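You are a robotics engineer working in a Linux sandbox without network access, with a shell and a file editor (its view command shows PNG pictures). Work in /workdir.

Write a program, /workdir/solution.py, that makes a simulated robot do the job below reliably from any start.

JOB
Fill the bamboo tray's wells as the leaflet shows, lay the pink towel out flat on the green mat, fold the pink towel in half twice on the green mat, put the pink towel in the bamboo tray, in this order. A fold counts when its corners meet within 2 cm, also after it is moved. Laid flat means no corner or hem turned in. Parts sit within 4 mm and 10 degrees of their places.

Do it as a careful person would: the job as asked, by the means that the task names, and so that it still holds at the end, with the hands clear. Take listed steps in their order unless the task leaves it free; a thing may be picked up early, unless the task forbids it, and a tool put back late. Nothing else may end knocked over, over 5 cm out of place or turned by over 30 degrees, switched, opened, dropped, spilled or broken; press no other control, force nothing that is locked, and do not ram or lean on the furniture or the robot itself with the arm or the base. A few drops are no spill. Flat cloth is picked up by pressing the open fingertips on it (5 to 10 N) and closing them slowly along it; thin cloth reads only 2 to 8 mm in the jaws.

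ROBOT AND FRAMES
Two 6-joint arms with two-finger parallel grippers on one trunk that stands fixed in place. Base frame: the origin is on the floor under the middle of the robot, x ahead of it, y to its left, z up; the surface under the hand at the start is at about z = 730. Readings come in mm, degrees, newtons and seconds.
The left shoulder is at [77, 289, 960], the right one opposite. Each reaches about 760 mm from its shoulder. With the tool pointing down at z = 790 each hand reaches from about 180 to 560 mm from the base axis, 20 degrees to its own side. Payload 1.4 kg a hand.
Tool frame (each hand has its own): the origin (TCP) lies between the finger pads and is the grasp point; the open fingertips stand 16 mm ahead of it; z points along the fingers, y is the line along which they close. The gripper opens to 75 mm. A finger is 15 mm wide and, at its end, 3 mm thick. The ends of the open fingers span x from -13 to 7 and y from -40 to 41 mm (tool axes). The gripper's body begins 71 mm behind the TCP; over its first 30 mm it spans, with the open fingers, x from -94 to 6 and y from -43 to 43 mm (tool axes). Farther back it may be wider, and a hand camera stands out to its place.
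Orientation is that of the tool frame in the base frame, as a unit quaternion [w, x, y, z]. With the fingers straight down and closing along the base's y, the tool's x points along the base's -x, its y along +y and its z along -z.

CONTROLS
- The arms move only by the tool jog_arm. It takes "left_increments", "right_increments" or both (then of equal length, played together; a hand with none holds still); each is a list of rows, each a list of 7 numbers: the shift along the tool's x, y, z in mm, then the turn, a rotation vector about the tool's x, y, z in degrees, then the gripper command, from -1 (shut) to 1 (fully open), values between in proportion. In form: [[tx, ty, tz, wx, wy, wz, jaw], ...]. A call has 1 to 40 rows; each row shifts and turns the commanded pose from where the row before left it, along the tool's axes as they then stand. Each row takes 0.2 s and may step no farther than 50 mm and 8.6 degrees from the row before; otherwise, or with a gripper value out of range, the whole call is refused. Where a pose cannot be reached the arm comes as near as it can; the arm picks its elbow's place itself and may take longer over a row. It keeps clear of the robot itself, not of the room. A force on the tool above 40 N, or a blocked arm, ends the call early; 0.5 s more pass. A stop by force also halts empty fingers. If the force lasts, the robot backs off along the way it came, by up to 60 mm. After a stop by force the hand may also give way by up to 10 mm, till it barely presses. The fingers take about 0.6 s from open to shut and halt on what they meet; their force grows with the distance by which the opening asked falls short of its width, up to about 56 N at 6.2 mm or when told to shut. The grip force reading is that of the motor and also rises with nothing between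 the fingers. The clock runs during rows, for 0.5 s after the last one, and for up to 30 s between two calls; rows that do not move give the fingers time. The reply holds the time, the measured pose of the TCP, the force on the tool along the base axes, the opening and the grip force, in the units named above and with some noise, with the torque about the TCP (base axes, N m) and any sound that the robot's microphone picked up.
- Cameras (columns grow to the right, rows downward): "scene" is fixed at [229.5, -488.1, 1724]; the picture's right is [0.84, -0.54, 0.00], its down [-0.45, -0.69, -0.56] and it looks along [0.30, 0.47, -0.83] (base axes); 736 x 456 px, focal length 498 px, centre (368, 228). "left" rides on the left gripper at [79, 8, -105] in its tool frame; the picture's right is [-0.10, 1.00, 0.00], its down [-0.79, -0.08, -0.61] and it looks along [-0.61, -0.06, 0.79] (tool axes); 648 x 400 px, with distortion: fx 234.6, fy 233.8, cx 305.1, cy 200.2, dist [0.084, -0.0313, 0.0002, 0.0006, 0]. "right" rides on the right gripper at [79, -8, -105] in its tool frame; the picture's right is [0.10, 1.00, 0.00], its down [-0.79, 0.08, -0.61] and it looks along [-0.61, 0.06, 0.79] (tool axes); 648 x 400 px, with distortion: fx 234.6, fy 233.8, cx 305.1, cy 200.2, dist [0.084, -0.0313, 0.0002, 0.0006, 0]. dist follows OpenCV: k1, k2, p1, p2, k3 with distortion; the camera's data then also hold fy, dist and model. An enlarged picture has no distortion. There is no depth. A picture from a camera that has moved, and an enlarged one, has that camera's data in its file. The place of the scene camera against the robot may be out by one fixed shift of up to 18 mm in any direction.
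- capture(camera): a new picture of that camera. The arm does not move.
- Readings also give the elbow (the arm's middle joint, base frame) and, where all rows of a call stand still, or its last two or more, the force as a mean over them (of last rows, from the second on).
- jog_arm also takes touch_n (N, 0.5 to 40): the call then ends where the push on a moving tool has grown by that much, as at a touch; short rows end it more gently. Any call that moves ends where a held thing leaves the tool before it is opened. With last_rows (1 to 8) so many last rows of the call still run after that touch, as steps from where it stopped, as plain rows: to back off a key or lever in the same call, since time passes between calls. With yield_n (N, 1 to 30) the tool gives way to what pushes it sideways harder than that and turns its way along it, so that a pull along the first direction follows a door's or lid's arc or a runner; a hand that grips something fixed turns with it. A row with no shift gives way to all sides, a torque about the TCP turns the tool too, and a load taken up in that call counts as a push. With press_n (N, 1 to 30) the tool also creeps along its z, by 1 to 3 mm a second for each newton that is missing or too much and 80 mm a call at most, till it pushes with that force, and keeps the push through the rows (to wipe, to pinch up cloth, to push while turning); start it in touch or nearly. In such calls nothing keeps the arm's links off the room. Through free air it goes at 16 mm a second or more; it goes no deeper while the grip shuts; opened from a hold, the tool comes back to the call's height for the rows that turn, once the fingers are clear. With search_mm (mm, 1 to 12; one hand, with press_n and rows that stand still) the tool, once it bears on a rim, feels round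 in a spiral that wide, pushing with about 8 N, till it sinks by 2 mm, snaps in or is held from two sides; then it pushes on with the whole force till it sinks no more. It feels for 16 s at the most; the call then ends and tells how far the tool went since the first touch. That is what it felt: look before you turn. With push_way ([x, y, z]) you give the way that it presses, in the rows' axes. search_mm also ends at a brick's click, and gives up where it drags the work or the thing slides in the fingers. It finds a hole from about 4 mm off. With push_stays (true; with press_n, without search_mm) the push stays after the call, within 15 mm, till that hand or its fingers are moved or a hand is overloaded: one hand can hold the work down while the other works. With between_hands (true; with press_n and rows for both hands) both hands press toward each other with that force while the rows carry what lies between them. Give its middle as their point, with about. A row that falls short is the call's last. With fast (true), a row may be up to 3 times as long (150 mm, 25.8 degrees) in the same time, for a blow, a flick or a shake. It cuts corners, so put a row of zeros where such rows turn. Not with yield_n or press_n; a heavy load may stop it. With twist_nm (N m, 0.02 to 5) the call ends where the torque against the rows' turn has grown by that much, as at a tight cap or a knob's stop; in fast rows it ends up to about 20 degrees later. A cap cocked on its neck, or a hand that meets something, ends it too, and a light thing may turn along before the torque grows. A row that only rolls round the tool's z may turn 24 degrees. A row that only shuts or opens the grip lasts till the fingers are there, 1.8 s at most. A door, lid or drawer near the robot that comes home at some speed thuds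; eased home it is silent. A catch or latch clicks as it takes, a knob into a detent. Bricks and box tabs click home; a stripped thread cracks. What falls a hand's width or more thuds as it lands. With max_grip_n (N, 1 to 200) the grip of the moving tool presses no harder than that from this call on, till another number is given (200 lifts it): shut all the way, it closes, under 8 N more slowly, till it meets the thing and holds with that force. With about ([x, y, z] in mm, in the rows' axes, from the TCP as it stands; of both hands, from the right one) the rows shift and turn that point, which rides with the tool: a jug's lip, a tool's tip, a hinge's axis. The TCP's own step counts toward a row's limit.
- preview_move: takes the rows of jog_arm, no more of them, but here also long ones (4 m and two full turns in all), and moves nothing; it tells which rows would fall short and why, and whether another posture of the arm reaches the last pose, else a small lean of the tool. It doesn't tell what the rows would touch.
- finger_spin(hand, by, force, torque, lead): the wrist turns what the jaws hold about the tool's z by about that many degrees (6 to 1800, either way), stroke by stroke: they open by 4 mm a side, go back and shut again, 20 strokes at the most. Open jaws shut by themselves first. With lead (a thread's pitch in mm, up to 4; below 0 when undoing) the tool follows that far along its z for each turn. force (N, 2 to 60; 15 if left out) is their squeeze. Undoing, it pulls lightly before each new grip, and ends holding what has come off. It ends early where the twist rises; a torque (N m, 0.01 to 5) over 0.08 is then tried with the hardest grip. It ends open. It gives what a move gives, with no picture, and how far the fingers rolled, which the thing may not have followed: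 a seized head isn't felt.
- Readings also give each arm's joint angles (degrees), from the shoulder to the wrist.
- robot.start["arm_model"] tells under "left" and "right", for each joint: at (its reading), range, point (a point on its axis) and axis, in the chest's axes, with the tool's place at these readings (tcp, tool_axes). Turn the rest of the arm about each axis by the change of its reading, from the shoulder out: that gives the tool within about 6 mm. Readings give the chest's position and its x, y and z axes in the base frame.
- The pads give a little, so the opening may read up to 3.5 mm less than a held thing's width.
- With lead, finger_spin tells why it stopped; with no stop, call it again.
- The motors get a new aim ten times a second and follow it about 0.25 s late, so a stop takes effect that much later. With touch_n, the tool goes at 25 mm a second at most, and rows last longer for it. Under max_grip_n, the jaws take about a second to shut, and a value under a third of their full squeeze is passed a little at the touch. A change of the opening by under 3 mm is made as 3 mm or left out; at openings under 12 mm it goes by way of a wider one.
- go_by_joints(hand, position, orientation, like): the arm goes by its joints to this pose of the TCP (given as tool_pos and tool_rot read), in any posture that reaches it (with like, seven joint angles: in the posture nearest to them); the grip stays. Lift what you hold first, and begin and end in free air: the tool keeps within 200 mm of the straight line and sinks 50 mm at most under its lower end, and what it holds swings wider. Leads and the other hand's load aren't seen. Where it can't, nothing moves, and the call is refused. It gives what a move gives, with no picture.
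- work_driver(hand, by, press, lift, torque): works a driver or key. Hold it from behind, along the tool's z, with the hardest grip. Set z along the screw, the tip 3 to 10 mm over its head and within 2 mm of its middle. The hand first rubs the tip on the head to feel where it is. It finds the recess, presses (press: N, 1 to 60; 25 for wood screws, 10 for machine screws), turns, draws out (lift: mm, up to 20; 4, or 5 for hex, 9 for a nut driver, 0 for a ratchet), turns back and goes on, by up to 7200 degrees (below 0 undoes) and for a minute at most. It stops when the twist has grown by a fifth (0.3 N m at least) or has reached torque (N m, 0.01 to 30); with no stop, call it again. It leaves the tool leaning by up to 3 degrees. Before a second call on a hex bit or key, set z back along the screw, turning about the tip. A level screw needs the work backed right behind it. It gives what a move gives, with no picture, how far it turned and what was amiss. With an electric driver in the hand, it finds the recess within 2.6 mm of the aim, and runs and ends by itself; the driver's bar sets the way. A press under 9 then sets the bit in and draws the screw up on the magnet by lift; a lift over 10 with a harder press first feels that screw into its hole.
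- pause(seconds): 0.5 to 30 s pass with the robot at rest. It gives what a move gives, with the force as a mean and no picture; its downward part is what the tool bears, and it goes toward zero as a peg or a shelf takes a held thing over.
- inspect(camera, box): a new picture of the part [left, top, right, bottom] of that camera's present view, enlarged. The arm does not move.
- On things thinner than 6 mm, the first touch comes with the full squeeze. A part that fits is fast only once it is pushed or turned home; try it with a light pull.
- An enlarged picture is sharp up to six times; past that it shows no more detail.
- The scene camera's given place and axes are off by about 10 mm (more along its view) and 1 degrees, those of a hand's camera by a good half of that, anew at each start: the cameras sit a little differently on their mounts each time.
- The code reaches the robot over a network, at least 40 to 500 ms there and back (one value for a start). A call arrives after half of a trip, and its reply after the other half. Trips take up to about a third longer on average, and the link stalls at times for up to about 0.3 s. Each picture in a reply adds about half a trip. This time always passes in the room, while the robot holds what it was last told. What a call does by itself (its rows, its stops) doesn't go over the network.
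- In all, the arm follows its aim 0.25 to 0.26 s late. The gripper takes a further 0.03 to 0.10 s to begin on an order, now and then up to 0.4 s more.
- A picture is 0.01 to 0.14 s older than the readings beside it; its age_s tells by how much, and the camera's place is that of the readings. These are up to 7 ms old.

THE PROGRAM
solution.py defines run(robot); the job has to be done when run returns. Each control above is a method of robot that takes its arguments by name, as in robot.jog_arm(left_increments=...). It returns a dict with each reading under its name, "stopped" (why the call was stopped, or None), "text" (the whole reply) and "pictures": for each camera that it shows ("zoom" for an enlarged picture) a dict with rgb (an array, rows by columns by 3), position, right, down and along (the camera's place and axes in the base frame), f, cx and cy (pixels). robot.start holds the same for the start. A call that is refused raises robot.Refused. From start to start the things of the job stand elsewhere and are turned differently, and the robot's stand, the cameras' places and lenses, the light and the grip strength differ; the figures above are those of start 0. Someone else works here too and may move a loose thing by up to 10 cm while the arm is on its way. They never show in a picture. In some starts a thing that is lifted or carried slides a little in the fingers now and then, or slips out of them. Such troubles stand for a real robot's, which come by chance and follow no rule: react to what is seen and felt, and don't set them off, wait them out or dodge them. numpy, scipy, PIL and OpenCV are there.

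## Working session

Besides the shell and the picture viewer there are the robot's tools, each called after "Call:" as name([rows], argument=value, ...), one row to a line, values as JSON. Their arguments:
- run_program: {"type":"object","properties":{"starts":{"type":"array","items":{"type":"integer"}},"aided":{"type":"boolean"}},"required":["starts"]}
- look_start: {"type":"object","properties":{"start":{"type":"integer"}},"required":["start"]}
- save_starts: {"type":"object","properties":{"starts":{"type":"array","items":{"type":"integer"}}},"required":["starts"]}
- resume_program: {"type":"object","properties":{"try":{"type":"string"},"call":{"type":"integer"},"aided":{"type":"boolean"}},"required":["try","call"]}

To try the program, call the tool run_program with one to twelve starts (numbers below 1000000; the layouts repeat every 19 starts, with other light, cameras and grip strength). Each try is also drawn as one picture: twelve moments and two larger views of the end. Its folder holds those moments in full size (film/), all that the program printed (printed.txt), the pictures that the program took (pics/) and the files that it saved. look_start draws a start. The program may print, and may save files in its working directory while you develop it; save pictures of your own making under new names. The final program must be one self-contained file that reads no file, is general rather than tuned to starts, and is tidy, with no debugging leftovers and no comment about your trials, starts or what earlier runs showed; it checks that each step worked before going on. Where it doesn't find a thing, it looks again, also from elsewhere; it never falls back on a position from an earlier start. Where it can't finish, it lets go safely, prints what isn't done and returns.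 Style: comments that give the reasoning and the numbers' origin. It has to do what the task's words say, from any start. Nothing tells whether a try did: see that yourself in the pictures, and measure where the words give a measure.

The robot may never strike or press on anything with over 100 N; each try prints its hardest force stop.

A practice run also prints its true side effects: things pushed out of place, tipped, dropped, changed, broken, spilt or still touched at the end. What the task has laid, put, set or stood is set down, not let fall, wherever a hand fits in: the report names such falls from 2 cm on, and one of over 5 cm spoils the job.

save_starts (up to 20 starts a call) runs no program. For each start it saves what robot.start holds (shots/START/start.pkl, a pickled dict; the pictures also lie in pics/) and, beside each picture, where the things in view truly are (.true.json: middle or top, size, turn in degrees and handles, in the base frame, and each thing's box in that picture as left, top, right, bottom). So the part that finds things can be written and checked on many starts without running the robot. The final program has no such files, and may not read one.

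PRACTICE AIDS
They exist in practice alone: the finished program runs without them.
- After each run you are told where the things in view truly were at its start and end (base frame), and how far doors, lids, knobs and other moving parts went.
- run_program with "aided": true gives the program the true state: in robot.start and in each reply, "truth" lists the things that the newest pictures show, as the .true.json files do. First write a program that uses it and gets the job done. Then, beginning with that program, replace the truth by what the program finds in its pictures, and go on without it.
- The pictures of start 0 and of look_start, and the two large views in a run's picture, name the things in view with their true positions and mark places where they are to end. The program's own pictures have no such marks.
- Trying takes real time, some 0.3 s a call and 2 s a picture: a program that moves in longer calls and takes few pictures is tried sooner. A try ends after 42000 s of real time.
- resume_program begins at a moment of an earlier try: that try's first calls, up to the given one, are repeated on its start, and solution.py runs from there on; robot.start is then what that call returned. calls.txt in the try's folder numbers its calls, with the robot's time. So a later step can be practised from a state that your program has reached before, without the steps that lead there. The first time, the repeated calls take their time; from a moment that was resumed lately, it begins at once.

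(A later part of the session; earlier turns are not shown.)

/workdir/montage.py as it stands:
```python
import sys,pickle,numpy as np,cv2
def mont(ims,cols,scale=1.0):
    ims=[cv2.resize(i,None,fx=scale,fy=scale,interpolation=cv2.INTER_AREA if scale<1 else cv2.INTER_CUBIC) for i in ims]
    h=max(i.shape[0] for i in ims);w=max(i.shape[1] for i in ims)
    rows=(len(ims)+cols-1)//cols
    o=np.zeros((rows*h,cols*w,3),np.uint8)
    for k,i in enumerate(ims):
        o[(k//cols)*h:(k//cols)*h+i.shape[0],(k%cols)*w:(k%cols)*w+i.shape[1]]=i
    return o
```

```bash
cd /workdir && cat p5_towel.py; cat exp_head.txt; cat kv.py
```

```text
# ---------------------------------------------------------------------------------------------
# Seeing the towel
# ---------------------------------------------------------------------------------------------

TOWEL_LONG, TOWEL_SHORT = 418.0, 276.0  # measured on the towel lying flat
LAYER = 6.0  # what each layer adds to the folded towel's height

Tip = collections.namedtuple("Tip", "index point inward angle blunt sides square")


def glares(rgb):
    return (rgb[..., 0] > 240) & (rgb[..., 2] >= rgb[..., 1])


def shows_towel(rgb):
    return (is_pink(rgb) > 0.3) | glares(rgb)


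def sort_cloth(picture, points, mat):
    """Masks of the points that show the towel's pink, bare ground, glare on the mat (which only
    the towel is bright enough for), and anything at all."""
    view = picture.colours(points) * ~behind_beam(points, picture.place)[..., None]
    u, v, _ = from_base(mat, points).transpose(2, 0, 1)
    glare = glares(view) & (in_box(u, v, MAT_HALF[0] - 15, MAT_HALF[1] - 15) > 0)
    pale = ndimage.binary_erosion((is_pale(view) > 0.7) & (is_pink(view) < 0.1) & ~glare,
                                  iterations=2)  # blurred edges are pale too, but thin
    bare = (is_mat(view) > 0.6) | (is_wood(view) > 0.8) | pale
    return np.array([is_pink(view) > 0.3, bare, glare, view.max(-1) > 8])


def hem_seen(picture, mat, point, outward, spread):
    """Where a picture from close by shows the towel to end `outward` of a point on it, and which
    way is truly outward there. A line is fitted to its edge over `spread` mm to either side; where
    that edge is hidden, the result is None."""
    sideways, aside, steps = np.cross(Z, outward), np.linspace(-spread, spread, 15), np.arange(0, 170, 0.5)
    points = at_height(point, MAT_Z + LAYER - 1) + aside[:, None, None] * sideways + steps[:, None] * outward
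    pink, bare, glare, seen = sort_cloth(picture, points, mat)
    cloth, beyond = (ndimage.binary_opening(mask, np.ones((1, 5))) for mask in (pink | glare, bare))
    ends = (steps * (cloth & (beyond.cumsum(1) == 0))).max(1)
    # What follows the edge may be too shadowed to tell, but it must not be the hand itself.
    clear = (ends > 0) & (seen & (abs(steps - ends[:, None] - 6) < 3)).any(1)
    if clear.sum() < 8:
        return None
    slope, distance = stats.theilslopes(ends[clear], aside[clear], method="joint")[:2]
    return point + distance * outward, unit(outward - slope * sideways)


def corner_seen(picture, mat, corner, outward, hem):
    """Measures a corner that is known to about a centimetre. Its hem runs the way `hem` and faces
    `outward`. Gives the corner and that way anew, or as they were if an edge is hidden."""
    end = hem_seen(picture, mat, corner - 20 * outward + 45 * hem, outward, 32)
    side = hem_seen(picture, mat, corner - 20 * outward + 28 * hem, -hem, 8)
    if end is None or side is None or end[1] @ outward < 0.95:
        return corner, hem
    hem = unit(hem - (hem @ end[1]) * end[1])
    return end[0] + (side[0] - end[0]) @ hem * hem, hem


def evenly(line, step):
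    """A closed line, smoothed a little and with its points `step` apart."""
    line = ndimage.gaussian_filter1d(line, 1.0, axis=0, mode="wrap")
    line = np.vstack([line, line[:1]])
    along = np.r_[0, np.cumsum(length(np.diff(line, axis=0)))]
    return np.stack([np.interp(np.arange(0, along[-1], step), along, k) for k in line.T], 1)


class Cloth:
    """The towel's footprint at the height z: what some picture shows pink and none shows bare,
    so that several views carve away what a heap's height adds to each."""

    def __init__(self, pictures, mat, z):
        plan = Plan(mat[:2] - (350, 490), mat[:2] + (350, 490), 2)
        points = plan.points(z)
        pink, bare, glare, seen = np.any([sort_cloth(p, points, mat) for p in pictures], 0)
        labels, count = ndimage.label(ndimage.binary_opening((pink | glare) & ~bare, np.ones((3, 3))))
        self.area, self.z, self.mat = 0.0, z, mat.copy()
        if not count:
            return
        mask = labels == 1 + np.argmax(ndimage.sum(pink, labels, range(1, count + 1)))
        mask = ndimage.binary_fill_holes(ndimage.binary_closing(mask, np.ones((3, 3))))
        contour = max(cv2.findContours(np.uint8(mask), cv2.RETR_EXTERNAL, cv2.CHAIN_APPROX_NONE)[0],
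                      key=len)[:, 0]
        self.area = mask.sum() * plan.cell**2
        self.whole = (ndimage.binary_dilation(mask, iterations=3) & ~mask & ~seen).sum() < 12
        self.outline = evenly(points[contour[:, 1], contour[:, 0]], 2.0)

    def tips(self):
        """Where the outline comes to a point, judged over 30 mm to either side. `blunt` is the
        angle over 10 mm: about 110 degrees for a true corner, and more for a rounded fold."""
        line = self.outline
        before, after, *close = (unit(np.roll(line, k, 0) - line) for k in (15, -15, 5, -5))
        inward = unit(before + after)
        angle, blunt = (np.degrees(np.arccos(np.clip((a * b).sum(1), -1, 1)))
                        for a, b in ((before, after), close))
        blunt = ndimage.minimum_filter1d(blunt, 5, mode="wrap")
        winding = np.cross(line, np.roll(line, -1, 0))[:, 2].sum()
        angle[np.cross(after, before)[:, 2] * winding < 0] = 180  # a notch is no tip
        sharpest = (angle == ndimage.minimum_filter1d(angle, 21, mode="wrap")) & (angle < 140)
        tips = []
        for k in np.flatnonzero(sharpest):
            # A corner that lies out has two straight hems, 80 mm long at least, at a right angle.
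            hems = [line.take(k + way * np.arange(5, 41), 0, mode="wrap") for way in (-1, 1)]
            sides = [unit(hem[-1] - hem[0]) for hem in hems]
            bow = max(abs(np.cross(hem - hem[0], side)[:, 2]).max() for hem, side in zip(hems, sides))
            square = ramp(abs(sides[0] @ sides[1]), 0.4, 0.15) * ramp(bow, 8, 3)
            tips.append(Tip(k, line[k], inward[k], angle[k], blunt[k], sides, square))
        return tips

    def shift_seen(self, picture, point, radius, expected=0 * Z):
        """How far off a picture from close by shows the outline around a point to be, the nearest
        parts counting most; None if no shift within 25 mm of the expected one makes it fit."""
        plan, most = Plan(point[:2] - radius, point[:2] + radius + 0.5, 1), 25
        pink, bare, _, _ = sort_cloth(picture, plan.points(self.z), self.mat)
        votes = (1.0 * pink - bare) / (1 + (2.5 * length(plan.xy - point[:2]) / radius) ** 4)
        inside = np.full(np.array(votes.shape) + 2 * most, -1, np.float32)
        cv2.fillPoly(inside, [np.int32(((self.outline + expected)[:, :2] - plan.low + most)[:, ::-1].round())], 1)
        misfit = (abs(votes).sum() - cv2.matchTemplate(inside, np.float32(votes), cv2.TM_CCORR)) / 2
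        shifts = most - np.indices(misfit.shape).transpose(1, 2, 0)
        best = np.unravel_index(np.argmin(misfit + min(4, radius / 20) * length(shifts)), misfit.shape)
        note("shift", shifts[best], misfit[best] / radius, abs(votes).sum() / radius**2)  # DEV
        fits = misfit[best] < 14 * radius and abs(shifts[best]).max() < most
        return vec(*shifts[best], 0) + expected if fits else None


class Sheet:
    """The four sides that fit a Cloth's outline best; dragging bows a hem by a centimetre, so
    long sides are parabolas. `along` is the direction of the longer two that is nearest to a given
    way; `across` points to the right of it. corners[a][b] is at the end -along (a = 0) or +along
    (a = 1), and on the side -across or +across."""

    def __init__(self, cloth, way):
        _, (first, second), angle = cv2.minAreaRect(np.float32(cloth.outline[:, :2]))
        along = toward(angle + 90 * (second > first))
        along *= 1 if along @ way > 0 else -1
        axes = np.stack([along, np.cross(along, Z)])
        local = cloth.outline @ axes.T
        low, high = local.min(0), local.max(0)
        local, half = (local - (low + high) / 2), (high - low) / 2
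        nearest = np.argmin(half - abs(local), 1)
        sides, self.waviness = {}, 0.0
        for k, side in itertools.product((0, 1), (0, 1)):
            some = local[(nearest == k) & ((local[:, k] > 0) == side) & (abs(local[:, 1 - k]) < half[1 - k] - 20)]
            sides[k, side] = np.poly1d(np.polyfit(some[:, 1 - k], some[:, k], 1 + (half[1 - k] > 120))
                                       if len(some) > 10 else 0)
            self.waviness = max([self.waviness, *abs(sides[k, side](some[:, 1 - k]) - some[:, k])])
        self.corners = np.zeros((2, 2, 3))
        for a, b in itertools.product((0, 1), (0, 1)):
            meet = vec(0, 0)
            for k in (0, 1) * 3:
                meet[k] = np.clip(sides[k, (a, b)[k]](meet[1 - k]), -half[k] - 30, half[k] + 30)
            self.corners[a, b] = ((low + high) / 2 + meet) @ axes + MAT_Z * Z
        self.middle = self.corners.mean((0, 1))
        self.lengths = length(self.corners[1] - self.corners[0])
        self.widths = length(self.corners[:, 1] - self.corners[:, 0])
        self.along = unit((self.corners[1] - self.corners[0]).sum(0))
        self.across = np.cross(self.along, Z)
        # A corner that is turned in leaves a gap between the outline and where its sides meet.
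        self.gaps = length((cloth.outline[:, None, None] - self.corners)[..., :2]).min(0)

    def measures(self, lengths, widths, gap):
        """Whether both long and both short sides lie within these bounds and no corner is missing."""
        return (all(lengths[0] < side < lengths[1] for side in self.lengths)
                and all(widths[0] < side < widths[1] for side in self.widths)
                and max(self.gaps.max(), self.waviness) < gap)


def long_hems(cloth):
    """Pairs of tips, the left one first, by how likely they are the ends of a long hem: about as
    far apart as that hem is long, with the outline running straight from one to the other, and
    best of all square corners whose sides point at each other. A likely pair scores over -50."""
    def likelihood(pair):
        way = pair[0].point - pair[1].point
        first, last = sorted(tip.index for tip in pair)
        aside = np.roll(abs(np.cross(cloth.outline - pair[0].point, unit(way))[:, 2]), -first)
        bow = min(aside[:last - first].max(), aside[last - first:].max())
        score = -max(0.7 * (TOWEL_LONG - 10 - length(way)), 2.5 * (length(way) - TOWEL_LONG - 10), 0)
        score -= 1.5 * max(bow - 20, 0)
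        for tip in pair:
            aligned = max(abs(side @ unit(way)) for side in tip.sides)
            score += 40 * tip.square * ramp(aligned, 0.85, 0.97) - max(tip.angle - 100, 0) / 2
        return score

    pairs = itertools.combinations(sorted(cloth.tips(), key=lambda tip: -tip.point[1]), 2)
    return sorted(((likelihood(pair), *pair) for pair in pairs), key=lambda entry: -entry[0])


def see_towel(rig, expected, layers=1):
    """Looks at the towel where it is expected, from at least two sides and until all of its
    outline has been seen. If it is not there, the whole mat is searched."""
    mat, pictures = rig.calibration.mat, []
    thirds = [to_base(mat, [(u - 60, v + dv, MAT_Z) for u in (-200, 0, 150) for dv in (-150, 150)])
              for v in (250, -250, 0)]
    for looks_left in range(6, -1, -1):
        pictures.append(look_over(rig, expected, pictures))
        cloth = Cloth(pictures, rig.calibration.mat, MAT_Z + min(layers * LAYER - 1, 16))
        if cloth.area > 0.08 * TOWEL_LONG * TOWEL_SHORT:
            expected = cloth.outline[::15]
            heaped = layers == 1 and cloth.area < 0.4 * TOWEL_LONG * TOWEL_SHORT
            if (cloth.whole and len(pictures) >= 2 + heaped) or not looks_left:
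                keep("cloth", pictures[-1], outline=cloth.outline, tips=[tuple(t)[1:] for t in cloth.tips()], area=cloth.area)  # DEV
                return cloth
        elif thirds:
            expected = thirds.pop(0)
    raise Trouble("the towel cannot be found")


def find_top_corner(picture, points, cell):
    """The corner of a folded towel's top layer, among a grid of points whose rows and columns run out
    toward its two hemmed sides. It is the innermost point from which a sharp edge runs back along
    both for 16 mm. None if there is none."""
    rgb = picture.colours(points)
    light = np.log(rgb[..., 1] + 10)  # glare leaves green unsaturated the longest
    cloth = (shows_towel(cv2.GaussianBlur(rgb, (0, 0), 1))
             & ndimage.binary_erosion(rgb.max(-1) > 1, iterations=8, border_value=1))
    if not cloth.any():
        return None
    arms, back = [], np.arange(round(16 / cell))
    for image, inside in ((light, cloth), (light.T, cloth.T)):
        # A shadow's edge is as steep blurred as it is unblurred, and so drops out of the difference.
        step = np.subtract(*(ndimage.gaussian_filter(image, (blur, 3), (1, 0)) for blur in (1.2, 3)))
        # A point votes fully where its step is three standard deviations of the weave's mottle.
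        votes = np.clip(step / (4.5 * np.median(abs(step[inside])) + 1e-6), -1, 1) * np.roll(inside, 4, 0)
        lines = np.zeros((17, 2 * len(back) + 1, 2 * len(back) + 1))
        for line, slope in zip(lines, np.linspace(-0.3, 0.3, len(lines))):
            line[len(back) + np.int32(np.round(slope * back)), len(back) - back] = 1 / len(back)
        arms.append(np.max([abs(cv2.filter2D(votes, -1, line, borderType=cv2.BORDER_CONSTANT))
                            for line in lines], 0))
    found = np.minimum(arms[0], arms[1].T) > 0.8
    if not found.any():
        return None
    innermost = points[found][np.argmin(np.add(*np.nonzero(found)))]
    return points[found][length(points[found] - innermost) < 4.5].mean(0)


def corners_apart(rig, sheet, floor, least, layers=4, end=1):
    """How far apart the corners are at this end of the folded towel, to about 1.5 mm. The top
    layer's corner is found by its edges; the others are where the outline comes to a point. Seen
    from a little outside, the hems stand out. Less than `least` is taken for a corner not seen."""
    along = sheet.along if end else -sheet.along
    outward = unit(along - sheet.across)
    middle = at_height(sheet.corners[end, 0] - 8 * outward, floor + layers * LAYER)
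    out, aside = np.mgrid[-56:28:0.4, -56:28:0.4]
    points = middle + out[..., None] * along - aside[..., None] * sheet.across
    for away, up in ((30, 220), (50, 190), (0, 250), (75, 215)):
        whole = look_from(rig, middle + away * outward + up * Z, middle - 10 * outward)
        if whole is None:
            continue
        picture = rig.close_up(whole, points[::len(points) - 1, ::len(points) - 1].reshape(4, 3), 3)
        _KEPT[-1].update(tag="zT" if layers == 4 else "zS", along=along, across=sheet.across, floor=floor, corner=middle)  # DEV
        top = find_top_corner(picture, points, 0.4)
        if top is None:
            continue
        # The layers that stick out lie about half as high.
        beside, beyond = np.mgrid[-34:34:0.4, -25:50:0.25]
        rays = top - layers / 2 * LAYER * Z + beside[..., None] * np.cross(outward, Z) + beyond[..., None] * outward
        cloth = ndimage.binary_opening(shows_towel(cv2.GaussianBlur(picture.colours(rays), (0, 0), 1.5)),
                                       np.ones((3, 3)))
        labels = ndimage.label(cloth)[0]
        ends = ((labels == labels[len(labels) // 2, 40]) * np.arange(labels.shape[1])).max(1)
        tips = signal.find_peaks(0.25 * ends, prominence=1)[0]
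        corners = np.vstack([top, rays[tips, ends[tips]]])[:, :2]
        apart = length(corners[:, None] - corners).max()
        note("GAP" if layers == 4 else "SGAP", apart, "true", dev_true_gap(), away, whole.hand)  # DEV
        if apart >= least:
            return apart
    return math.inf
MOST_MOVES=19
_ca,_un,_st=corners_apart,unfold,see_towel
_N=[0,0]
def see_towel(*a):
    _N[0]+=1; return _st(*a)
def corners_apart(rig,packet,floor,least,layers=4,end=1):
    a=_ca(rig,packet,floor,least,layers,end)
    if floor>MAT_Z+1 and a<MOST_APART:
        note('DONE',_N[0],a,dev_true_gap()); print('DONE at move',_N[0],'gate',round(a,1),'true',round(dev_true_gap(),1)); _N[1]=1
        if _N[0]<MOST_MOVES-8: return 30
    return a
def unfold(rig,cloth,packet,work):
    if _N[0]>MOST_MOVES-6: raise SystemError('enough')
    return _un(rig,cloth,packet,work)
"""kept.pkl viewer: kv.py run [sel] [cols] [width]; sel = tag names or indices (comma list, a:b ranges)"""
import sys,pickle,glob,numpy as np,cv2
import lib
from montage import mont
def folder(s):
    g=sorted(glob.glob('/workdir/runs/*'+s)) if not s[0].isdigit() or '_' not in s else sorted(glob.glob('/workdir/runs/'+s))
    return g[-1]
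def kept(s):
    out=[]
    for d in pickle.load(open(folder(s)+'/kept.pkl','rb')):
        p=lib.Picture.__new__(lib.Picture); p.__dict__.update(d); p.rgb=cv2.imdecode(d['rgb'],1).astype(np.float32); out.append(p)
    return out
def u8(a): return np.ascontiguousarray(np.clip(a,0,255).astype(np.uint8))
def save(name,rgb): cv2.imwrite('/workdir/v/'+name+'.png',u8(rgb)[:,:,::-1])
def tr(p,name,key='centre'):
    for t in p.truth or []:
        if t['name']==name and key in t: return np.array(t[key])
def label(im,text):
    im=u8(im); cv2.putText(im,text,(4,16),0,0.55,(0,0,0),3); cv2.putText(im,text,(4,16),0,0.55,(255,255,0),1); return im
def select(K,sel):
    idx=[]
    for s in sel.split(','):
        if ':' in s: idx+=list(range(len(K)))[slice(*[int(x) if x else None for x in s.split(':')])]
        elif s.lstrip('-').isdigit(): idx.append(int(s)%len(K))
        else: idx+=[i for i,p in enumerate(K) if p.tag.startswith(s)]
    return sorted(set(idx))
if __name__=='__main__':
    K=kept(sys.argv[1])
    if len(sys.argv)<3: print(' '.join(f'{i}:{p.tag}#{p.n}' for i,p in enumerate(K))); sys.exit()
    idx=select(K,sys.argv[2]); cols=int(sys.argv[3]) if len(sys.argv)>3 else 3; w=int(sys.argv[4]) if len(sys.argv)>4 else 500
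    save('a',mont([label(cv2.resize(K[i].rgb,None,fx=w/K[i].rgb.shape[1],fy=w/K[i].rgb.shape[1],interpolation=cv2.INTER_AREA),f'{i} {K[i].tag} #{K[i].n}') for i in idx],cols))
```

```bash
cd /workdir && for d in runs/108_* runs/109_* runs/110_* runs/111_*; do if [ -f $d/log.txt ]; then r=$(grep -E " W |^W |PINCH right shut|GAP|VAR lean|PUT" $d/log.txt | grep -v SGAP | awk '/PUT/{p=1} p' | tr '\n' '|' | cut -c1-700); [ -n "$r" ] && echo "$(basename $d): $r"; fi; done | head -40 | cut -c1-600
```

```text
108_start124: #134 249s PUT inf 90 87.4 0.8|#143 272s SHEET 3 area 30 L [224. 196.] W [143. 140.] gaps [13.  4.  6.  1.] wav 4.9 mid [409. 126.] dir -154|#145 276s PUT 0.0 90 -154.4 0.8|#155 293s PINCH right shut [13.1 13.3 13.6] w 13.0  c3[49. -9.  9.] c1[ 50. -19.  26.]|#159 309s W 10.5|#167 323s SHEET 3 area 28 L [222. 208.] W [127. 131.] gaps [11. 11.  1.  1.] wav 6.7 mid [ 334. -252.] dir 10|#172 332s GAP 17.7 true 21.4 30 right|#176 340s SHEET 0 area 26 L [209. 217.] W [126. 122.] gaps [ 4. 19. 27.  9.] wav 18.7 mid [ 340. -254.] dir 9|#180 347s SHEET 0 area 30 L [217. 218.] W [118. 153.
108_start126: #329 649s PUT inf 90 87.5 1.4|#338 673s SHEET 3 area 30 L [220. 200.] W [139. 147.] gaps [5. 2. 6. 4.] wav 2.5 mid [411. 108.] dir -175|#340 678s PUT 0.0 -90 185.2 1.2|#350 706s PINCH right shut [12.7 -0.4  9.6] w 12.6  c1[-25.  22.   3.] c2[-37.  25.   5.]|#362 746s SHEET 3 area 29 L [209. 182.] W [149. 152.] gaps [12.  9. 19. 19.] wav 18.6 mid [ 345. -185.] dir 37|
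108_start131: #150 293s PUT inf 90 87.8 1.5|#159 315s SHEET 3 area 29 L [213. 197.] W [141. 140.] gaps [6. 3. 6. 3.] wav 3.0 mid [437. 127.] dir -149|#161 319s PUT 0.0 90 -148.9 1.6|#169 339s PINCH right shut [11.6 12.8  9.5] w 12.3  c3[ 42. -14.   3.] c0[50. -8.  9.]|#173 355s W 11.2|#181 368s SHEET 3 area 26 L [200. 220.] W [140. 112.] gaps [ 8.  8.  2. 16.] wav 10.9 mid [ 429. -298.] dir 12|#186 377s GAP 8.1 true 25.1 30 right|#190 385s SHEET 0 area 26 L [190. 218.] W [133. 122.] gaps [ 7.  6.  2. 10.] wav 14.6 mid [ 428. -303.] dir 10|#194 392s SHEET 0 area 27 L [194. 218.] W [136. 131.] g
108_start133: #309 632s PUT inf 90 88.1 -0.4|#318 658s SHEET 3 area 30 L [222. 201.] W [144. 139.] gaps [4. 5. 5. 3.] wav 1.8 mid [442. 106.] dir -171|#320 663s PUT 0.0 -90 188.8 -0.5|#329 686s PINCH right shut [11.8  5.   8. ] w 14.4  c1[-36.  28.  12.] c3[-30.  41.  19.]|#333 704s W 10.5|#341 722s SHEET 3 area 27 L [222. 200.] W [123. 136.] gaps [ 8.  7. 17.  2.] wav 12.6 mid [ 414. -264.] dir 7|#346 731s GAP 29.4 true 19.2 30 right|
108_start138: #129 251s PUT inf 90 87.2 -85.8|#138 275s SHEET 3 area 31 L [223. 201.] W [143. 150.] gaps [8. 5. 6. 5.] wav 1.6 mid [439. 133.] dir -148|#140 280s PUT 0.0 90 -148.2 -85.6|#150 299s PINCH right shut [10.4 14.6  9. ] w 13.5  c3[ 47. -13.  10.] c1[ 48. -24.  22.]|#153 311s W 11.1|#161 324s SHEET 3 area 26 L [201. 193.] W [130. 131.] gaps [3. 8. 6. 3.] wav 12.2 mid [ 525. -258.] dir -74|#166 334s GAP 18.5 true 17.9 30 right|#176 354s PINCH right shut [ 7.6  5.3 11.8] w 8.7 |#187 381s SHEET 0 area 27 L [199. 202.] W [106.  82.] gaps [2. 5. 9. 9.] wav 43.4 mid [ 405. -159.] dir 136|#2
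108_start139: #330 686s PUT inf 90 87.3 0.4|#339 711s SHEET 3 area 32 L [216. 205.] W [152. 154.] gaps [ 8.  9. 11.  3.] wav 4.9 mid [478. 137.] dir -139|#341 716s PUT 0.0 90 -139.2 0.6|#349 732s PINCH right shut [12.4 15.5  6.5] w 14.0  c1[ 33. -18.   2.] c2[ 39. -27.   6.]|#361 765s SHEET 3 area 30 L [193. 197.] W [152. 161.] gaps [14. 15. 18.  4.] wav 11.0 mid [ 464. -202.] dir 36|#363 768s PUT 15.0 90 35.6 0.6|#373 793s PINCH right shut [ -8.5 -11.7   8. ] w 16.2  c1[ 25. -12.   2.] c2[37. -6.  9.]|#376 805s W 13.6|#384 819s SHEET 3 area 32 L [201. 231.] W [149. 150.] gaps [ 4. 15.  8.  6.
108_start140: #244 475s PUT inf 90 89.3 15.4|#253 498s SHEET 3 area 31 L [224. 201.] W [146. 146.] gaps [7. 3. 6. 6.] wav 1.6 mid [426. 129.] dir -149|#255 501s PUT 0.0 90 -148.7 15.4|#264 517s PINCH right shut [11.8 14.5  9.2] w 13.5  c1[ 41. -12.   4.] c2[ 49. -11.  10.]|#268 534s W 11.1|#276 548s SHEET 3 area 27 L [205. 223.] W [139. 116.] gaps [10.  9.  7. 17.] wav 13.5 mid [ 419. -209.] dir 25|#281 556s GAP 12.7 true 26.2 30 right|#285 565s SHEET 0 area 25 L [196. 205.] W [122. 132.] gaps [6. 8. 4. 9.] wav 16.2 mid [ 415. -217.] dir 25|#289 572s SHEET 0 area 25 L [197. 204.] W [121. 132.]
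108_start142: #281 602s PUT inf 90 86.8 -0.1|#290 627s SHEET 3 area 29 L [212. 196.] W [144. 139.] gaps [9. 5. 6. 2.] wav 2.8 mid [413. 112.] dir -167|#292 632s PUT 0.0 -90 192.5 -0.3|#302 651s PINCH right shut [12.   5.3  9.3] w 12.5  c1[-43.  12.  10.] c2[-43.  24.  21.]|#306 669s W 11.3|#314 684s SHEET 3 area 29 L [212. 203.] W [145. 134.] gaps [ 7. 16.  6.  3.] wav 8.5 mid [ 346. -318.] dir 15|
109_start143: #269 432s PUT inf 90 87.6 0.8|#278 455s SHEET 3 area 29 L [217. 197.] W [140. 140.] gaps [9. 3. 4. 1.] wav 3.4 mid [413. 108.] dir -167|#280 459s PUT 0.0 -90 193.3 0.8|#290 487s PINCH right shut [10.6  1.7  7.9] w 12.9  c3[-39.  13.  11.] c0[-44.  20.  21.]|#294 505s W 10.3|#302 520s SHEET 3 area 31 L [221. 213.] W [142. 145.] gaps [8. 5. 5. 1.] wav 2.4 mid [ 335. -264.] dir 3|#307 529s GAP 14.4 true 18.9 30 right|#317 544s PINCH right shut [ 3.6  2.6 -0.8] w 0.0  c3[-50.  25.   8.] c2[-61.  20.  28.]|#329 565s PINCH right shut [1.1 2.5 0.2] w 3.6  c2[-39.  18.  51.] c3[-51.  27.
109_start145: #767 1398s PUT inf 90 85.3 1.2|#776 1421s SHEET 3 area 29 L [220. 196.] W [140. 141.] gaps [6. 3. 7. 1.] wav 2.9 mid [408. 133.] dir -149|#778 1425s PUT 0.0 90 -149.3 1.1|#788 1446s PINCH right shut [12.8 14.1  8. ] w 15.2  c2[ 46. -20.   4.] c1[ 49. -24.  10.]|#792 1463s W 11.2|#800 1479s SHEET 3 area 30 L [219. 208.] W [141. 140.] gaps [8. 6. 4. 2.] wav 4.9 mid [ 382. -335.] dir -3|#805 1487s GAP 17.6 true 16.6 30 right|
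109_start147: #294 476s PUT inf 90 83.2 -3.0|#303 500s SHEET 3 area 30 L [220. 203.] W [144. 142.] gaps [9. 6. 6. 3.] wav 1.9 mid [411. 121.] dir -157|#305 504s PUT 0.0 -90 203.1 -3.0|#315 526s PINCH right shut [10.7  2.9 10.5] w 11.9  c3[-42.  22.  19.] c1[-44.  27.  32.]|#319 543s W 11.1|#327 558s SHEET 3 area 30 L [218. 207.] W [143. 143.] gaps [8. 7. 7. 4.] wav 2.3 mid [ 362. -175.] dir -3|#332 565s GAP 16.5 true 17.1 30 right|#343 590s PINCH right shut [ 1.   1.7 -3.1] w 4.9  c2[108.  22.  26.] c3[110.  12.   8.]|#355 621s SHEET 0 area 39 L [307. 438.] W [104. 126.] gaps [ 7. 28.  6. 31.]
109_start148: #316 569s PUT inf 90 85.4 -0.7|#325 593s SHEET 3 area 29 L [216. 203.] W [144. 137.] gaps [10.  6.  5.  2.] wav 2.2 mid [411. 128.] dir -154|#327 597s PUT 0.0 -90 206.0 -1.0|#337 623s PINCH right shut [10.9  7.1 10.2] w 11.8  c3[-37.  23.  15.] c0[-44.  27.  23.]|#341 642s W 10.6|#349 661s SHEET 3 area 30 L [220. 209.] W [146. 138.] gaps [11.  4.  5.  1.] wav 2.4 mid [ 358. -363.] dir -3|#354 670s GAP 13.3 true 13.2 30 right|#365 692s PINCH right shut [-2.   0.1 -2.5] w 0.0  c2[78. 77. 26.] c3[82. 77.  8.]|#374 708s SHEET 0 area 30 L [211. 232.] W [144. 127.] gaps [18.  1.  4. 13
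109_start150: #273 413s PUT inf 90 88.8 1.5|#282 436s SHEET 3 area 30 L [218. 198.] W [144. 146.] gaps [9. 5. 5. 3.] wav 4.7 mid [439. 113.] dir -164|#284 441s PUT 0.0 -90 196.1 1.4|#293 462s PINCH right shut [12.2  3.   9.4] w 13.0  c3[-45.  13.  10.] c0[-47.  18.  15.]|#297 479s W 11.5|#305 494s SHEET 3 area 30 L [215. 210.] W [143. 142.] gaps [7. 4. 2. 5.] wav 1.5 mid [ 443. -307.] dir 4|#310 501s GAP 14.4 true 18.4 30 right|#319 514s PINCH right shut [2.1 2.  0.1] w 3.8  c3[-52.  29.   8.] c0[-56.  41.  11.]|#329 548s SHEET 0 area 37 L [414. 415.] W [ 72. 124.] gaps [ 3. 35. 13.  6.] wav 2
109_start152: #435 730s PUT inf 90 87.4 -0.5|#444 754s SHEET 3 area 30 L [215. 198.] W [144. 146.] gaps [9. 5. 8. 4.] wav 3.0 mid [444. 114.] dir -162|#446 759s PUT 0.0 -90 197.8 -0.5|#455 780s PINCH right shut [12.2  4.6  9.5] w 13.1  c1[-40.   8.  14.] c2[-46.  21.  19.]|#459 798s W 11.0|#467 812s SHEET 3 area 31 L [220. 215.] W [140. 147.] gaps [6. 4. 6. 8.] wav 2.5 mid [ 431. -266.] dir 2|#472 821s GAP 13.3 true 19.2 30 right|#481 834s PINCH right shut [1.5 1.3 0.1] w 3.4  c1[-53.  26.   8.] c0[-52.  18.  48.]|#493 867s SHEET 0 area 47 L [407. 382.] W [ 92. 138.] gaps [ 1. 23.  9. 23.] wav
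109_start153: #277 520s PUT inf 90 84.7 0.1|#286 545s SHEET 3 area 30 L [221. 203.] W [141. 141.] gaps [8. 4. 5. 2.] wav 1.5 mid [408. 137.] dir -143|#288 551s PUT 0.0 90 -142.6 0.2|#297 578s PINCH right shut [11.3 17.9 12.5] w 13.0  c3[47. -8.  8.] c1[ 49. -21.  19.]|#301 594s W 10.8|#309 614s SHEET 3 area 29 L [208. 212.] W [143. 138.] gaps [9. 8. 4. 2.] wav 3.0 mid [ 323. -153.] dir 5|#314 624s GAP 20.7 true 21.2 30 right|#334 677s SHEET 0 area 44 L [382. 397.] W [122. 107.] gaps [ 2.  4.  2. 20.] wav 21.4 mid [364. 190.] dir 99|#362 733s PINCH right shut [3.9 2.6 6.5] w 2.8  c0[-10.  -2.  
109_start157: #279 440s PUT inf 90 83.4 -85.8|#288 464s SHEET 3 area 30 L [218. 200.] W [144. 142.] gaps [10.  7.  5.  1.] wav 2.4 mid [443. 126.] dir -151|#290 470s PUT 0.0 90 -150.8 -85.6|#300 492s PINCH right shut [10.5 12.2  9.3] w 12.5  c3[48. -6. 11.] c0[ 52. -13.  19.]|#303 504s W 11.9|#311 516s SHEET 3 area 30 L [215. 208.] W [149. 137.] gaps [ 6. 11.  5.  3.] wav 2.4 mid [ 512. -274.] dir -84|#316 525s GAP 14.2 true 12.6 30 right|#326 543s PINCH right shut [-4.1  0.4  1.4] w 3.8  c2[ 46. -30.  25.] c3[ 70. -29.   8.]|#336 577s SHEET 0 area 63 L [324. 383.] W [165. 153.] gaps [ 4.  1. 
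109_start159: #282 423s PUT inf 90 86.7 15.2|#291 445s SHEET 3 area 30 L [211. 199.] W [144. 147.] gaps [7. 6. 6. 1.] wav 3.0 mid [430. 121.] dir -157|#293 449s PUT 0.0 -90 203.1 15.2|#302 470s PINCH right shut [12.4  7.4 10.5] w 12.6  c3[-40.  19.  14.] c0[-45.  21.  20.]|#306 487s W 10.4|#314 501s SHEET 3 area 30 L [216. 208.] W [139. 147.] gaps [5. 5. 8. 7.] wav 3.6 mid [ 430. -210.] dir 14|#319 510s GAP 16.6 true 21.1 30 right|#328 526s PINCH right shut [ 2.5 -1.9 -2.6] w 4.9  c2[72. 74. 29.] c3[92. 58.  8.]|#340 567s SHEET 0 area 32 L [301. 359.] W [32. 99.] gaps [32. 52.  8. 61.] wav 22.
109_start160: #423 916s PUT inf 90 86.8 -109.1|#432 942s SHEET 3 area 31 L [221. 205.] W [141. 148.] gaps [7. 5. 6. 6.] wav 2.2 mid [439. 208.] dir -145|#434 948s PUT 0.0 90 -144.6 -108.9|#444 978s PINCH right shut [11.1 14.4  7.8] w 13.9  c1[ 24. -15.   3.] c2[ 41. -21.   6.]|#447 990s W 11.9|#455 1006s SHEET 3 area 31 L [213. 207.] W [159. 142.] gaps [ 5. 16. 17.  8.] wav 6.8 mid [509. -94.] dir -107|#460 1016s GAP 21.9 true 27.2 30 right|#470 1038s PINCH right shut [-0.2 -2.  -6.3] w 0.0  c1[  5. -92.   8.] c0[ 26. -95.  23.]|#479 1059s SHEET 0 area 27 L [192. 208.] W [134. 142.] gaps [ 2. 
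110_start161: #301 502s PUT inf 85.3 -0.2|#310 526s SHEET 3 area 30 L [213. 202.] W [142. 154.] gaps [6. 5. 7. 4.] wav 2.5 mid [414. 125.] dir -136|#312 530s PUT 0.0 -136.5 -0.2|#322 548s PINCH right shut [14.4 16.9 10.9] w 14.0  c3[ 41. -23.   3.] c0[ 53. -15.  12.]|#326 564s W 11.7|#334 578s SHEET 3 area 29 L [212. 204.] W [145. 135.] gaps [9. 3. 2. 0.] wav 1.6 mid [ 369. -310.] dir 0|#339 587s GAP 20.5 true 19.1 30 right|#347 605s PINCH right shut [2.6 1.1 0.1] w 1.2  c2[-62.  23.  31.] c3[-66.  28.   9.]|#355 620s SHEET 0 area 29 L [208. 214.] W [134. 139.] gaps [2. 5. 6. 6.] wav 2.3 mid [
110_start162: #280 491s PUT inf 87.6 0.8|#289 516s SHEET 3 area 30 L [216. 199.] W [142. 146.] gaps [7. 5. 6. 2.] wav 4.5 mid [418. 117.] dir -153|#291 521s PUT 0.0 -152.5 0.7|#300 542s PINCH right shut [12.3 14.4  8.6] w 13.5  c3[47. -5.  6.] c0[51. -7. 13.]|#304 559s W 11.2|#312 573s SHEET 3 area 32 L [213. 221.] W [141. 157.] gaps [ 6. 11.  9. 10.] wav 9.3 mid [ 340. -249.] dir 6|#317 582s GAP 4.9 true 21.2 30 right|#320 584s GAP 5.3 true 21.2 50 right|#323 588s GAP 6.6 true 21.2 0 right|#326 591s GAP 5.4 true 21.2 75 right|#337 610s PINCH right shut [ 3.3  0.9 -0.4] w 3.3  c2[-51.  30.  25
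110_start163: #283 518s PUT inf 87.7 1.4|#292 545s SHEET 3 area 31 L [219. 202.] W [145. 147.] gaps [10.  5.  5.  6.] wav 2.4 mid [415. 123.] dir -145|#294 550s PUT 0.0 -145.0 1.2|#304 575s PINCH right shut [12.6 14.   8.7] w 15.6  c3[53. -7. 11.] c0[ 56. -11.  14.]|#308 592s W 11.2|#316 608s SHEET 3 area 29 L [208. 215.] W [142. 133.] gaps [6. 7. 0. 2.] wav 3.0 mid [ 388. -203.] dir 7|#321 617s GAP 11.5 true 13.0 30 right|#331 635s PINCH right shut [4.8 0.7 0.5] w 3.6  c2[-49.  35.  41.] c3[-71.  25.   8.]|#341 668s SHEET 0 area 48 L [483. 401.] W [ 95. 141.] gaps [69. 14. 39.  4.] wav 25.1 m
110_start164: #643 1160s PUT inf 86.4 1.2|#652 1185s SHEET 3 area 29 L [212. 202.] W [146. 140.] gaps [12.  7.  1.  5.] wav 4.2 mid [412. 122.] dir -147|#654 1190s PUT 0.0 -146.9 1.2|#663 1206s PINCH right shut [12.3 14.3  5.9] w 14.8  c1[ 41. -17.   3.] c2[ 52. -11.  11.]|#667 1222s W 10.6|#675 1238s SHEET 3 area 31 L [207. 224.] W [145. 145.] gaps [10.  6.  1.  9.] wav 3.0 mid [ 386. -337.] dir 1|#680 1246s GAP 15.3 true 17.0 30 right|#689 1259s PINCH right shut [ 3.1  1.3 -1.5] w 3.0  c0[-47.  37.  28.] c1[-52.  35.   8.]|#701 1298s SHEET 0 area 48 L [442. 346.] W [117. 100.] gaps [35. 13. 
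110_start165: #326 554s PUT inf 86.0 -1.0|#335 580s SHEET 3 area 29 L [215. 206.] W [138. 144.] gaps [6. 4. 6. 7.] wav 3.9 mid [412. 127.] dir -141|#337 585s PUT 0.0 -141.4 -1.2|#347 607s PINCH right shut [13.  17.9  9.2] w 13.2  c3[ 35. -16.   3.] c0[ 44. -15.   4.]|#351 624s W 11.4|#359 639s SHEET 3 area 30 L [213. 218.] W [147. 132.] gaps [9. 9. 3. 7.] wav 4.6 mid [ 332. -267.] dir 4|#364 648s GAP 9.3 true 13.9 30 right|#372 662s PINCH right shut [ 3.3  2.4 -1.2] w 3.5  c3[-63.   5.   8.] c0[-69.   6.  13.]|#382 694s SHEET 0 area 52 L [391. 404.] W [142.  98.] gaps [11. 28.  6. 24.] wav 24.
110_start166: #311 557s PUT inf 84.4 -2.9|#320 584s SHEET 3 area 30 L [216. 203.] W [146. 146.] gaps [11.  7.  6.  4.] wav 3.3 mid [416. 117.] dir -154|#322 589s PUT 0.0 -153.9 -2.8|#332 609s PINCH right shut [11.5 16.1 13.7] w 12.5  c3[45. -7.  6.] c0[ 50. -10.  10.]|#336 626s W 11.0|#344 641s SHEET 3 area 29 L [200. 207.] W [155. 132.] gaps [12. 12.  2.  5.] wav 3.8 mid [ 369. -175.] dir 0|#349 649s GAP 5.0 true 13.2 30 right|#352 658s GAP 5.9 true 13.2 50 right|#355 661s GAP 4.4 true 13.2 0 right|#358 664s GAP 5.6 true 13.2 75 right|#366 683s PINCH right shut [1.1 0.7 0.4] w 7.0  c2[-56.  3
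110_start167: #520 1090s PUT inf 86.1 -0.7|#529 1116s SHEET 3 area 29 L [215. 196.] W [144. 141.] gaps [9. 5. 4. 0.] wav 6.1 mid [410. 127.] dir -139|#531 1121s PUT 0.0 -139.4 -0.9|#540 1140s PINCH right shut [12.2 15.7 11.9] w 12.7  c0[35. -8. 16.] c3[ 46. -22.  12.]|#544 1157s W 11.2|#552 1172s SHEET 3 area 30 L [217. 216.] W [139. 134.] gaps [9. 6. 2. 5.] wav 4.2 mid [ 371. -365.] dir -3|#557 1181s GAP 14.8 true 16.3 30 right|#567 1198s PINCH right shut [5.5 0.3 0.3] w 0.0  c0[-56.  25.   8.] c1[-55.  28.  28.]|#577 1218s PINCH right shut [ 1.2 -0.4  1.5] w 3.8  c1[-53.  31.  26.] c0[-59.  
110_start168: #282 477s PUT inf 87.2 -1.0|#291 501s SHEET 3 area 30 L [214. 201.] W [145. 141.] gaps [9. 4. 3. 3.] wav 2.3 mid [414. 124.] dir -143|#293 506s PUT 0.0 -143.1 -1.0|#301 524s PINCH right shut [11.1 13.6 10.9] w 13.4  c3[50. -7. 10.] c0[ 52. -13.  11.]|#305 540s W 12.0|#313 554s SHEET 3 area 29 L [209. 210.] W [149. 132.] gaps [ 8. 10.  1.  5.] wav 2.2 mid [ 361. -211.] dir 0|#318 560s GAP 7.8 true 14.3 30 right|#321 569s GAP 0.0 true 14.3 50 right|#324 576s GAP 8.0 true 14.3 0 right|#327 579s GAP 10.0 true 14.3 75 right|#335 599s PINCH right shut [ 2.6  3.3 -0.2] w 0.0  c2[-57.  3
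110_start169: #280 466s PUT inf 88.9 1.3|#289 491s SHEET 3 area 29 L [217. 200.] W [142. 142.] gaps [7. 4. 8. 3.] wav 3.3 mid [434. 131.] dir -136|#291 495s PUT 0.0 -135.9 1.4|#299 510s PINCH right shut [ 9.9 14.7  8. ] w 14.2  c3[ 44. -18.   3.] c0[ 48. -20.   7.]|#303 526s W 10.8|#311 539s SHEET 3 area 30 L [205. 222.] W [142. 135.] gaps [6. 7. 3. 6.] wav 2.8 mid [ 441. -298.] dir 5|#316 548s GAP 10.6 true 12.5 30 right|#324 569s PINCH right shut [-2.9  0.6 -2.3] w 3.1  c2[84. 67. 30.] c3[88. 65.  8.]|#334 599s SHEET 0 area 47 L [350. 320.] W [ 63. 144.] gaps [11.  3. 15. 15.] wav 23.5 mid [
110_start170: #420 837s PUT inf 85.1 -2.8|#429 863s SHEET 3 area 31 L [219. 206.] W [145. 153.] gaps [7. 5. 8. 7.] wav 2.1 mid [412. 122.] dir -141|#431 867s PUT 0.0 -140.9 -2.9|#440 888s PINCH right shut [15.  14.5 10.3] w 13.2  c1[ 29. -25.   3.] c2[ 33. -24.   9.]|#444 904s W 11.2|#452 921s SHEET 3 area 30 L [216. 212.] W [144. 133.] gaps [7. 9. 2. 3.] wav 2.7 mid [ 322. -177.] dir 4|#457 930s GAP 15.9 true 15.2 30 right|#481 994s SHEET 0 area 51 L [445. 358.] W [ 67. 172.] gaps [25. 14. 38. 11.] wav 33.5 mid [315. 180.] dir 81|#503 1039s PINCH right shut [-3.8  0.9  3.4] w 4.0  c2[-14.  -1
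110_start175: #787 1526s PUT inf 87.5 -84.1|#796 1550s SHEET 3 area 29 L [213. 203.] W [140. 139.] gaps [6. 7. 3. 6.] wav 3.4 mid [415. 124.] dir -143|#798 1554s PUT 0.0 -143.1 -84.7|#808 1572s PINCH right shut [11.7 12.7 10.6] w 14.1  c0[ 36. -12.   9.] c3[ 46. -15.  10.]|#811 1584s W 11.9|#819 1596s SHEET 3 area 31 L [212. 204.] W [152. 145.] gaps [ 6. 12.  4.  2.] wav 4.4 mid [ 417. -222.] dir -84|#824 1605s GAP 14.7 true 14.6 30 right|
110_start179: #916 2122s PUT inf 87.5 -108.7|#925 2150s SHEET 3 area 30 L [211. 204.] W [143. 145.] gaps [7. 4. 4. 5.] wav 3.0 mid [433. 212.] dir -125|#927 2154s PUT 0.0 -124.8 -108.6|#936 2177s PINCH right shut [12.4 12.8  7.1] w 12.9  c3[ 38. -25.   3.] c0[ 44. -25.  11.]|#939 2190s W 11.6|#947 2206s SHEET 3 area 33 L [230. 208.] W [159. 144.] gaps [ 6. 12.  8.  4.] wav 9.0 mid [522. -81.] dir -111|#952 2215s GAP 8.7 true 12.4 30 right|
111_start171: #359 584s PUT inf 86.6 -0.8|#368 610s SHEET 3 area 31 L [216. 201.] W [145. 154.] gaps [9. 4. 9. 6.] wav 2.5 mid [449. 121.] dir -146|#370 615s PUT 0.0 -146.1 -0.7|#379 631s PINCH right shut [11.9 15.   8.9] w 14.2  c3[48. -7.  8.] c0[ 53. -12.  14.]|#380 633s VAR lean-3|#383 648s W 10.6|#391 662s SHEET 3 area 30 L [210. 213.] W [143. 142.] gaps [7. 7. 2. 6.] wav 2.7 mid [ 439. -254.] dir 4|#396 670s GAP 4.5 true 22.1 30 right|#406 687s PINCH right shut [ 3.5  2.9 -1.1] w 0.0  c3[-60.  18.   8.] c0[-64.  26.  12.]|#416 705s PINCH right shut [1.4 1.3 0.7] w 2.9  c2[-52.  37.  26.]
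111_start172: #345 654s PUT inf 85.3 0.1|#354 680s SHEET 3 area 29 L [218. 198.] W [141. 138.] gaps [8. 4. 6. 1.] wav 3.5 mid [408. 134.] dir -138|#356 684s PUT 0.0 -138.4 0.3|#366 707s PINCH right shut [11.9 15.4 10.6] w 13.6  c3[48. -9. 10.] c1[ 46. -19.  23.]|#367 709s VAR lean-18|#370 726s W 10.4|#378 742s SHEET 3 area 30 L [218. 219.] W [136. 136.] gaps [ 9.  4.  6. 10.] wav 3.1 mid [ 342. -153.] dir 3|#383 750s GAP 9.1 true 16.0 30 left|#391 772s PINCH right shut [-1.5 -0.7 -1.3] w 3.8  c3[109.  20.   8.] c2[109.  18.  31.]|#403 806s SHEET 0 area 42 L [334. 344.] W [ 45. 104.] gaps [ 7. 
111_start173: #321 601s PUT inf 87.2 -2.2|#330 628s SHEET 3 area 30 L [219. 197.] W [143. 148.] gaps [8. 6. 6. 1.] wav 2.5 mid [415. 118.] dir -157|#332 634s PUT 15.0 -156.9 -2.3|#341 652s PINCH right shut [ 9.9 17.1  8.6] w 14.2  c3[52. -8. 11.] c0[ 55. -11.  15.]|#342 655s VAR lean-18|#345 673s W 11.5|#353 689s SHEET 3 area 30 L [222. 208.] W [142. 140.] gaps [8. 4. 5. 1.] wav 4.3 mid [ 384. -351.] dir -12|#358 700s GAP 8.5 true 11.7 30 right|#371 728s PINCH right shut [ 0.5  1.8 -3.4] w 7.2  c2[79. 52. 27.] c3[87. 55.  8.]|#383 765s SHEET 0 area 36 L [329. 357.] W [ 81. 129.] gaps [ 6. 41. 
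111_start174: #311 508s PUT inf 87.5 -0.3|#320 532s SHEET 3 area 32 L [220. 204.] W [147. 157.] gaps [11.  3.  6.  8.] wav 4.3 mid [430. 131.] dir -132|#322 538s PUT 0.0 -132.2 -0.3|#331 559s PINCH right shut [10.5 15.   9.8] w 14.0  c3[43. -7. 11.] c0[ 47. -10.  16.]|#332 561s VAR lean-3|#334 575s W 10.6|#342 589s SHEET 3 area 31 L [226. 208.] W [143. 146.] gaps [8. 8. 7. 4.] wav 2.5 mid [ 436. -361.] dir 3|#347 598s GAP 40.7 true 17.7 30 right|#356 614s PINCH right shut [-1.3 -0.3 -1.8] w 8.4  c2[59. 79. 26.] c3[72. 71.  8.]|#368 650s SHEET 0 area 34 L [339. 401.] W [80.  9.] gaps [21. 55. 5
111_start176: #316 524s PUT inf 87.2 -85.9|#325 550s SHEET 3 area 30 L [218. 194.] W [147. 147.] gaps [9. 8. 7. 1.] wav 3.1 mid [447. 126.] dir -148|#327 555s PUT 0.0 -147.8 -85.6|#337 577s PINCH right shut [11.  12.4  8. ] w 13.7  c3[46. -9.  9.] c0[ 49. -12.  15.]|#338 579s VAR lean-18|#340 591s W 11.1|#348 603s SHEET 3 area 32 L [215. 209.] W [160. 140.] gaps [ 3. 14.  8.  8.] wav 4.0 mid [ 517. -278.] dir -83|#353 611s GAP 10.5 true 10.4 30 right|#362 628s PINCH right shut [-0.9  0.8  0.1] w 3.7  c2[ 51. -26.  25.] c3[ 56. -29.   8.]|#372 662s SHEET 0 area 49 L [329. 397.] W [127. 135.] ga
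111_start177: #301 491s PUT inf 87.9 0.2|#310 515s SHEET 3 area 29 L [216. 201.] W [142. 141.] gaps [9. 6. 4. 1.] wav 2.1 mid [480. 136.] dir -127|#312 520s PUT 0.0 -127.5 0.4|#320 540s PINCH right shut [ 5.1 15.5  9.8] w 13.0  c3[41. -7. 10.] c1[ 50. -21.  27.]|#321 542s VAR lean-3|#323 556s W 10.5|#331 570s SHEET 3 area 31 L [214. 213.] W [145. 141.] gaps [11. 10.  7.  1.] wav 2.3 mid [ 494. -356.] dir 4|#336 579s GAP 14.2 true 18.4 30 right|#345 600s PINCH right shut [ 4.7 -5.1 -2.1] w 0.0  c3[ 42. -42.   8.] c2[ 44. -41.  28.]|#361 624s PINCH right shut [ 7.5 -6.4  1.1] w 3.5  c2[ 46. -27.
111_start180: #398 675s PUT inf 88.2 -0.6|#407 700s SHEET 3 area 29 L [212. 201.] W [143. 140.] gaps [6. 4. 5. 1.] wav 3.9 mid [418. 108.] dir -160|#409 705s PUT inf -160.3 -0.4|#418 724s SHEET 3 area 30 L [212. 203.] W [143. 142.] gaps [5. 6. 5. 4.] wav 5.4 mid [416. 130.] dir -135|#420 728s PUT 0.0 -135.4 -0.3|#428 744s PINCH right shut [10.6 16.7 12.1] w 12.8  c1[ 42. -13.   3.] c2[ 49. -16.   7.]|#429 746s VAR lean-18|#432 762s W 11.5|#440 775s SHEET 3 area 30 L [213. 215.] W [147. 131.] gaps [7. 4. 0. 1.] wav 4.6 mid [ 368. -315.] dir 3|#445 784s GAP 11.8 true 11.4 30 right|
111_start183: #446 862s PUT inf 85.4 1.1|#455 889s SHEET 3 area 30 L [218. 201.] W [142. 145.] gaps [11.  5.  3.  6.] wav 5.2 mid [406. 125.] dir -144|#457 894s PUT 0.0 -144.2 1.2|#467 914s PINCH right shut [12.  16.6  7.5] w 14.1  c1[ 36. -21.   3.] c2[ 46. -22.  10.]|#468 917s VAR lean-3|#471 932s W 11.2|#479 948s SHEET 3 area 30 L [212. 216.] W [145. 136.] gaps [10. 11.  1.  5.] wav 4.2 mid [ 387. -341.] dir 2|#484 957s GAP 18.2 true 17.5 30 right|
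111_start185: #470 866s PUT inf 84.2 -3.0|#479 891s SHEET 3 area 30 L [215. 206.] W [141. 141.] gaps [5. 6. 4. 7.] wav 3.9 mid [409. 134.] dir -134|#481 894s PUT 0.0 -134.3 -2.9|#491 915s PINCH right shut [10.3 16.1 11.4] w 10.9  c2[ 38. -17.  11.] c1[ 45. -20.  18.]|#492 917s VAR lean-3|#494 930s W 9.8|#502 956s SHEET 3 area 29 L [208. 212.] W [142. 132.] gaps [8. 8. 5. 3.] wav 4.2 mid [ 379. -176.] dir 3|#507 961s GAP 9.7 true 43.4 30 right|
111_start188: #449 805s PUT inf 88.0 1.3|#458 828s SHEET 3 area 29 L [215. 201.] W [141. 143.] gaps [7. 3. 3. 6.] wav 2.7 mid [441. 126.] dir -139|#460 832s PUT 0.0 -138.7 1.3|#470 853s PINCH right shut [11.  12.1  9.3] w 13.6  c2[ 40. -17.   4.] c1[ 50. -20.   9.]|#471 855s VAR lean-18|#474 871s W 10.9|#482 888s SHEET 3 area 31 L [223. 210.] W [143. 140.] gaps [8. 5. 4. 4.] wav 3.2 mid [ 460. -297.] dir 4|#487 896s GAP 20.1 true 19.4 30 right|#498 915s PINCH right shut [-2.6  0.5 -3.2] w 3.6  c3[54. 78. 28.] c2[90. 67.  8.]|#508 948s SHEET 0 area 57 L [389. 411.] W [ 36. 125.] gaps [ 4. 27.  
```

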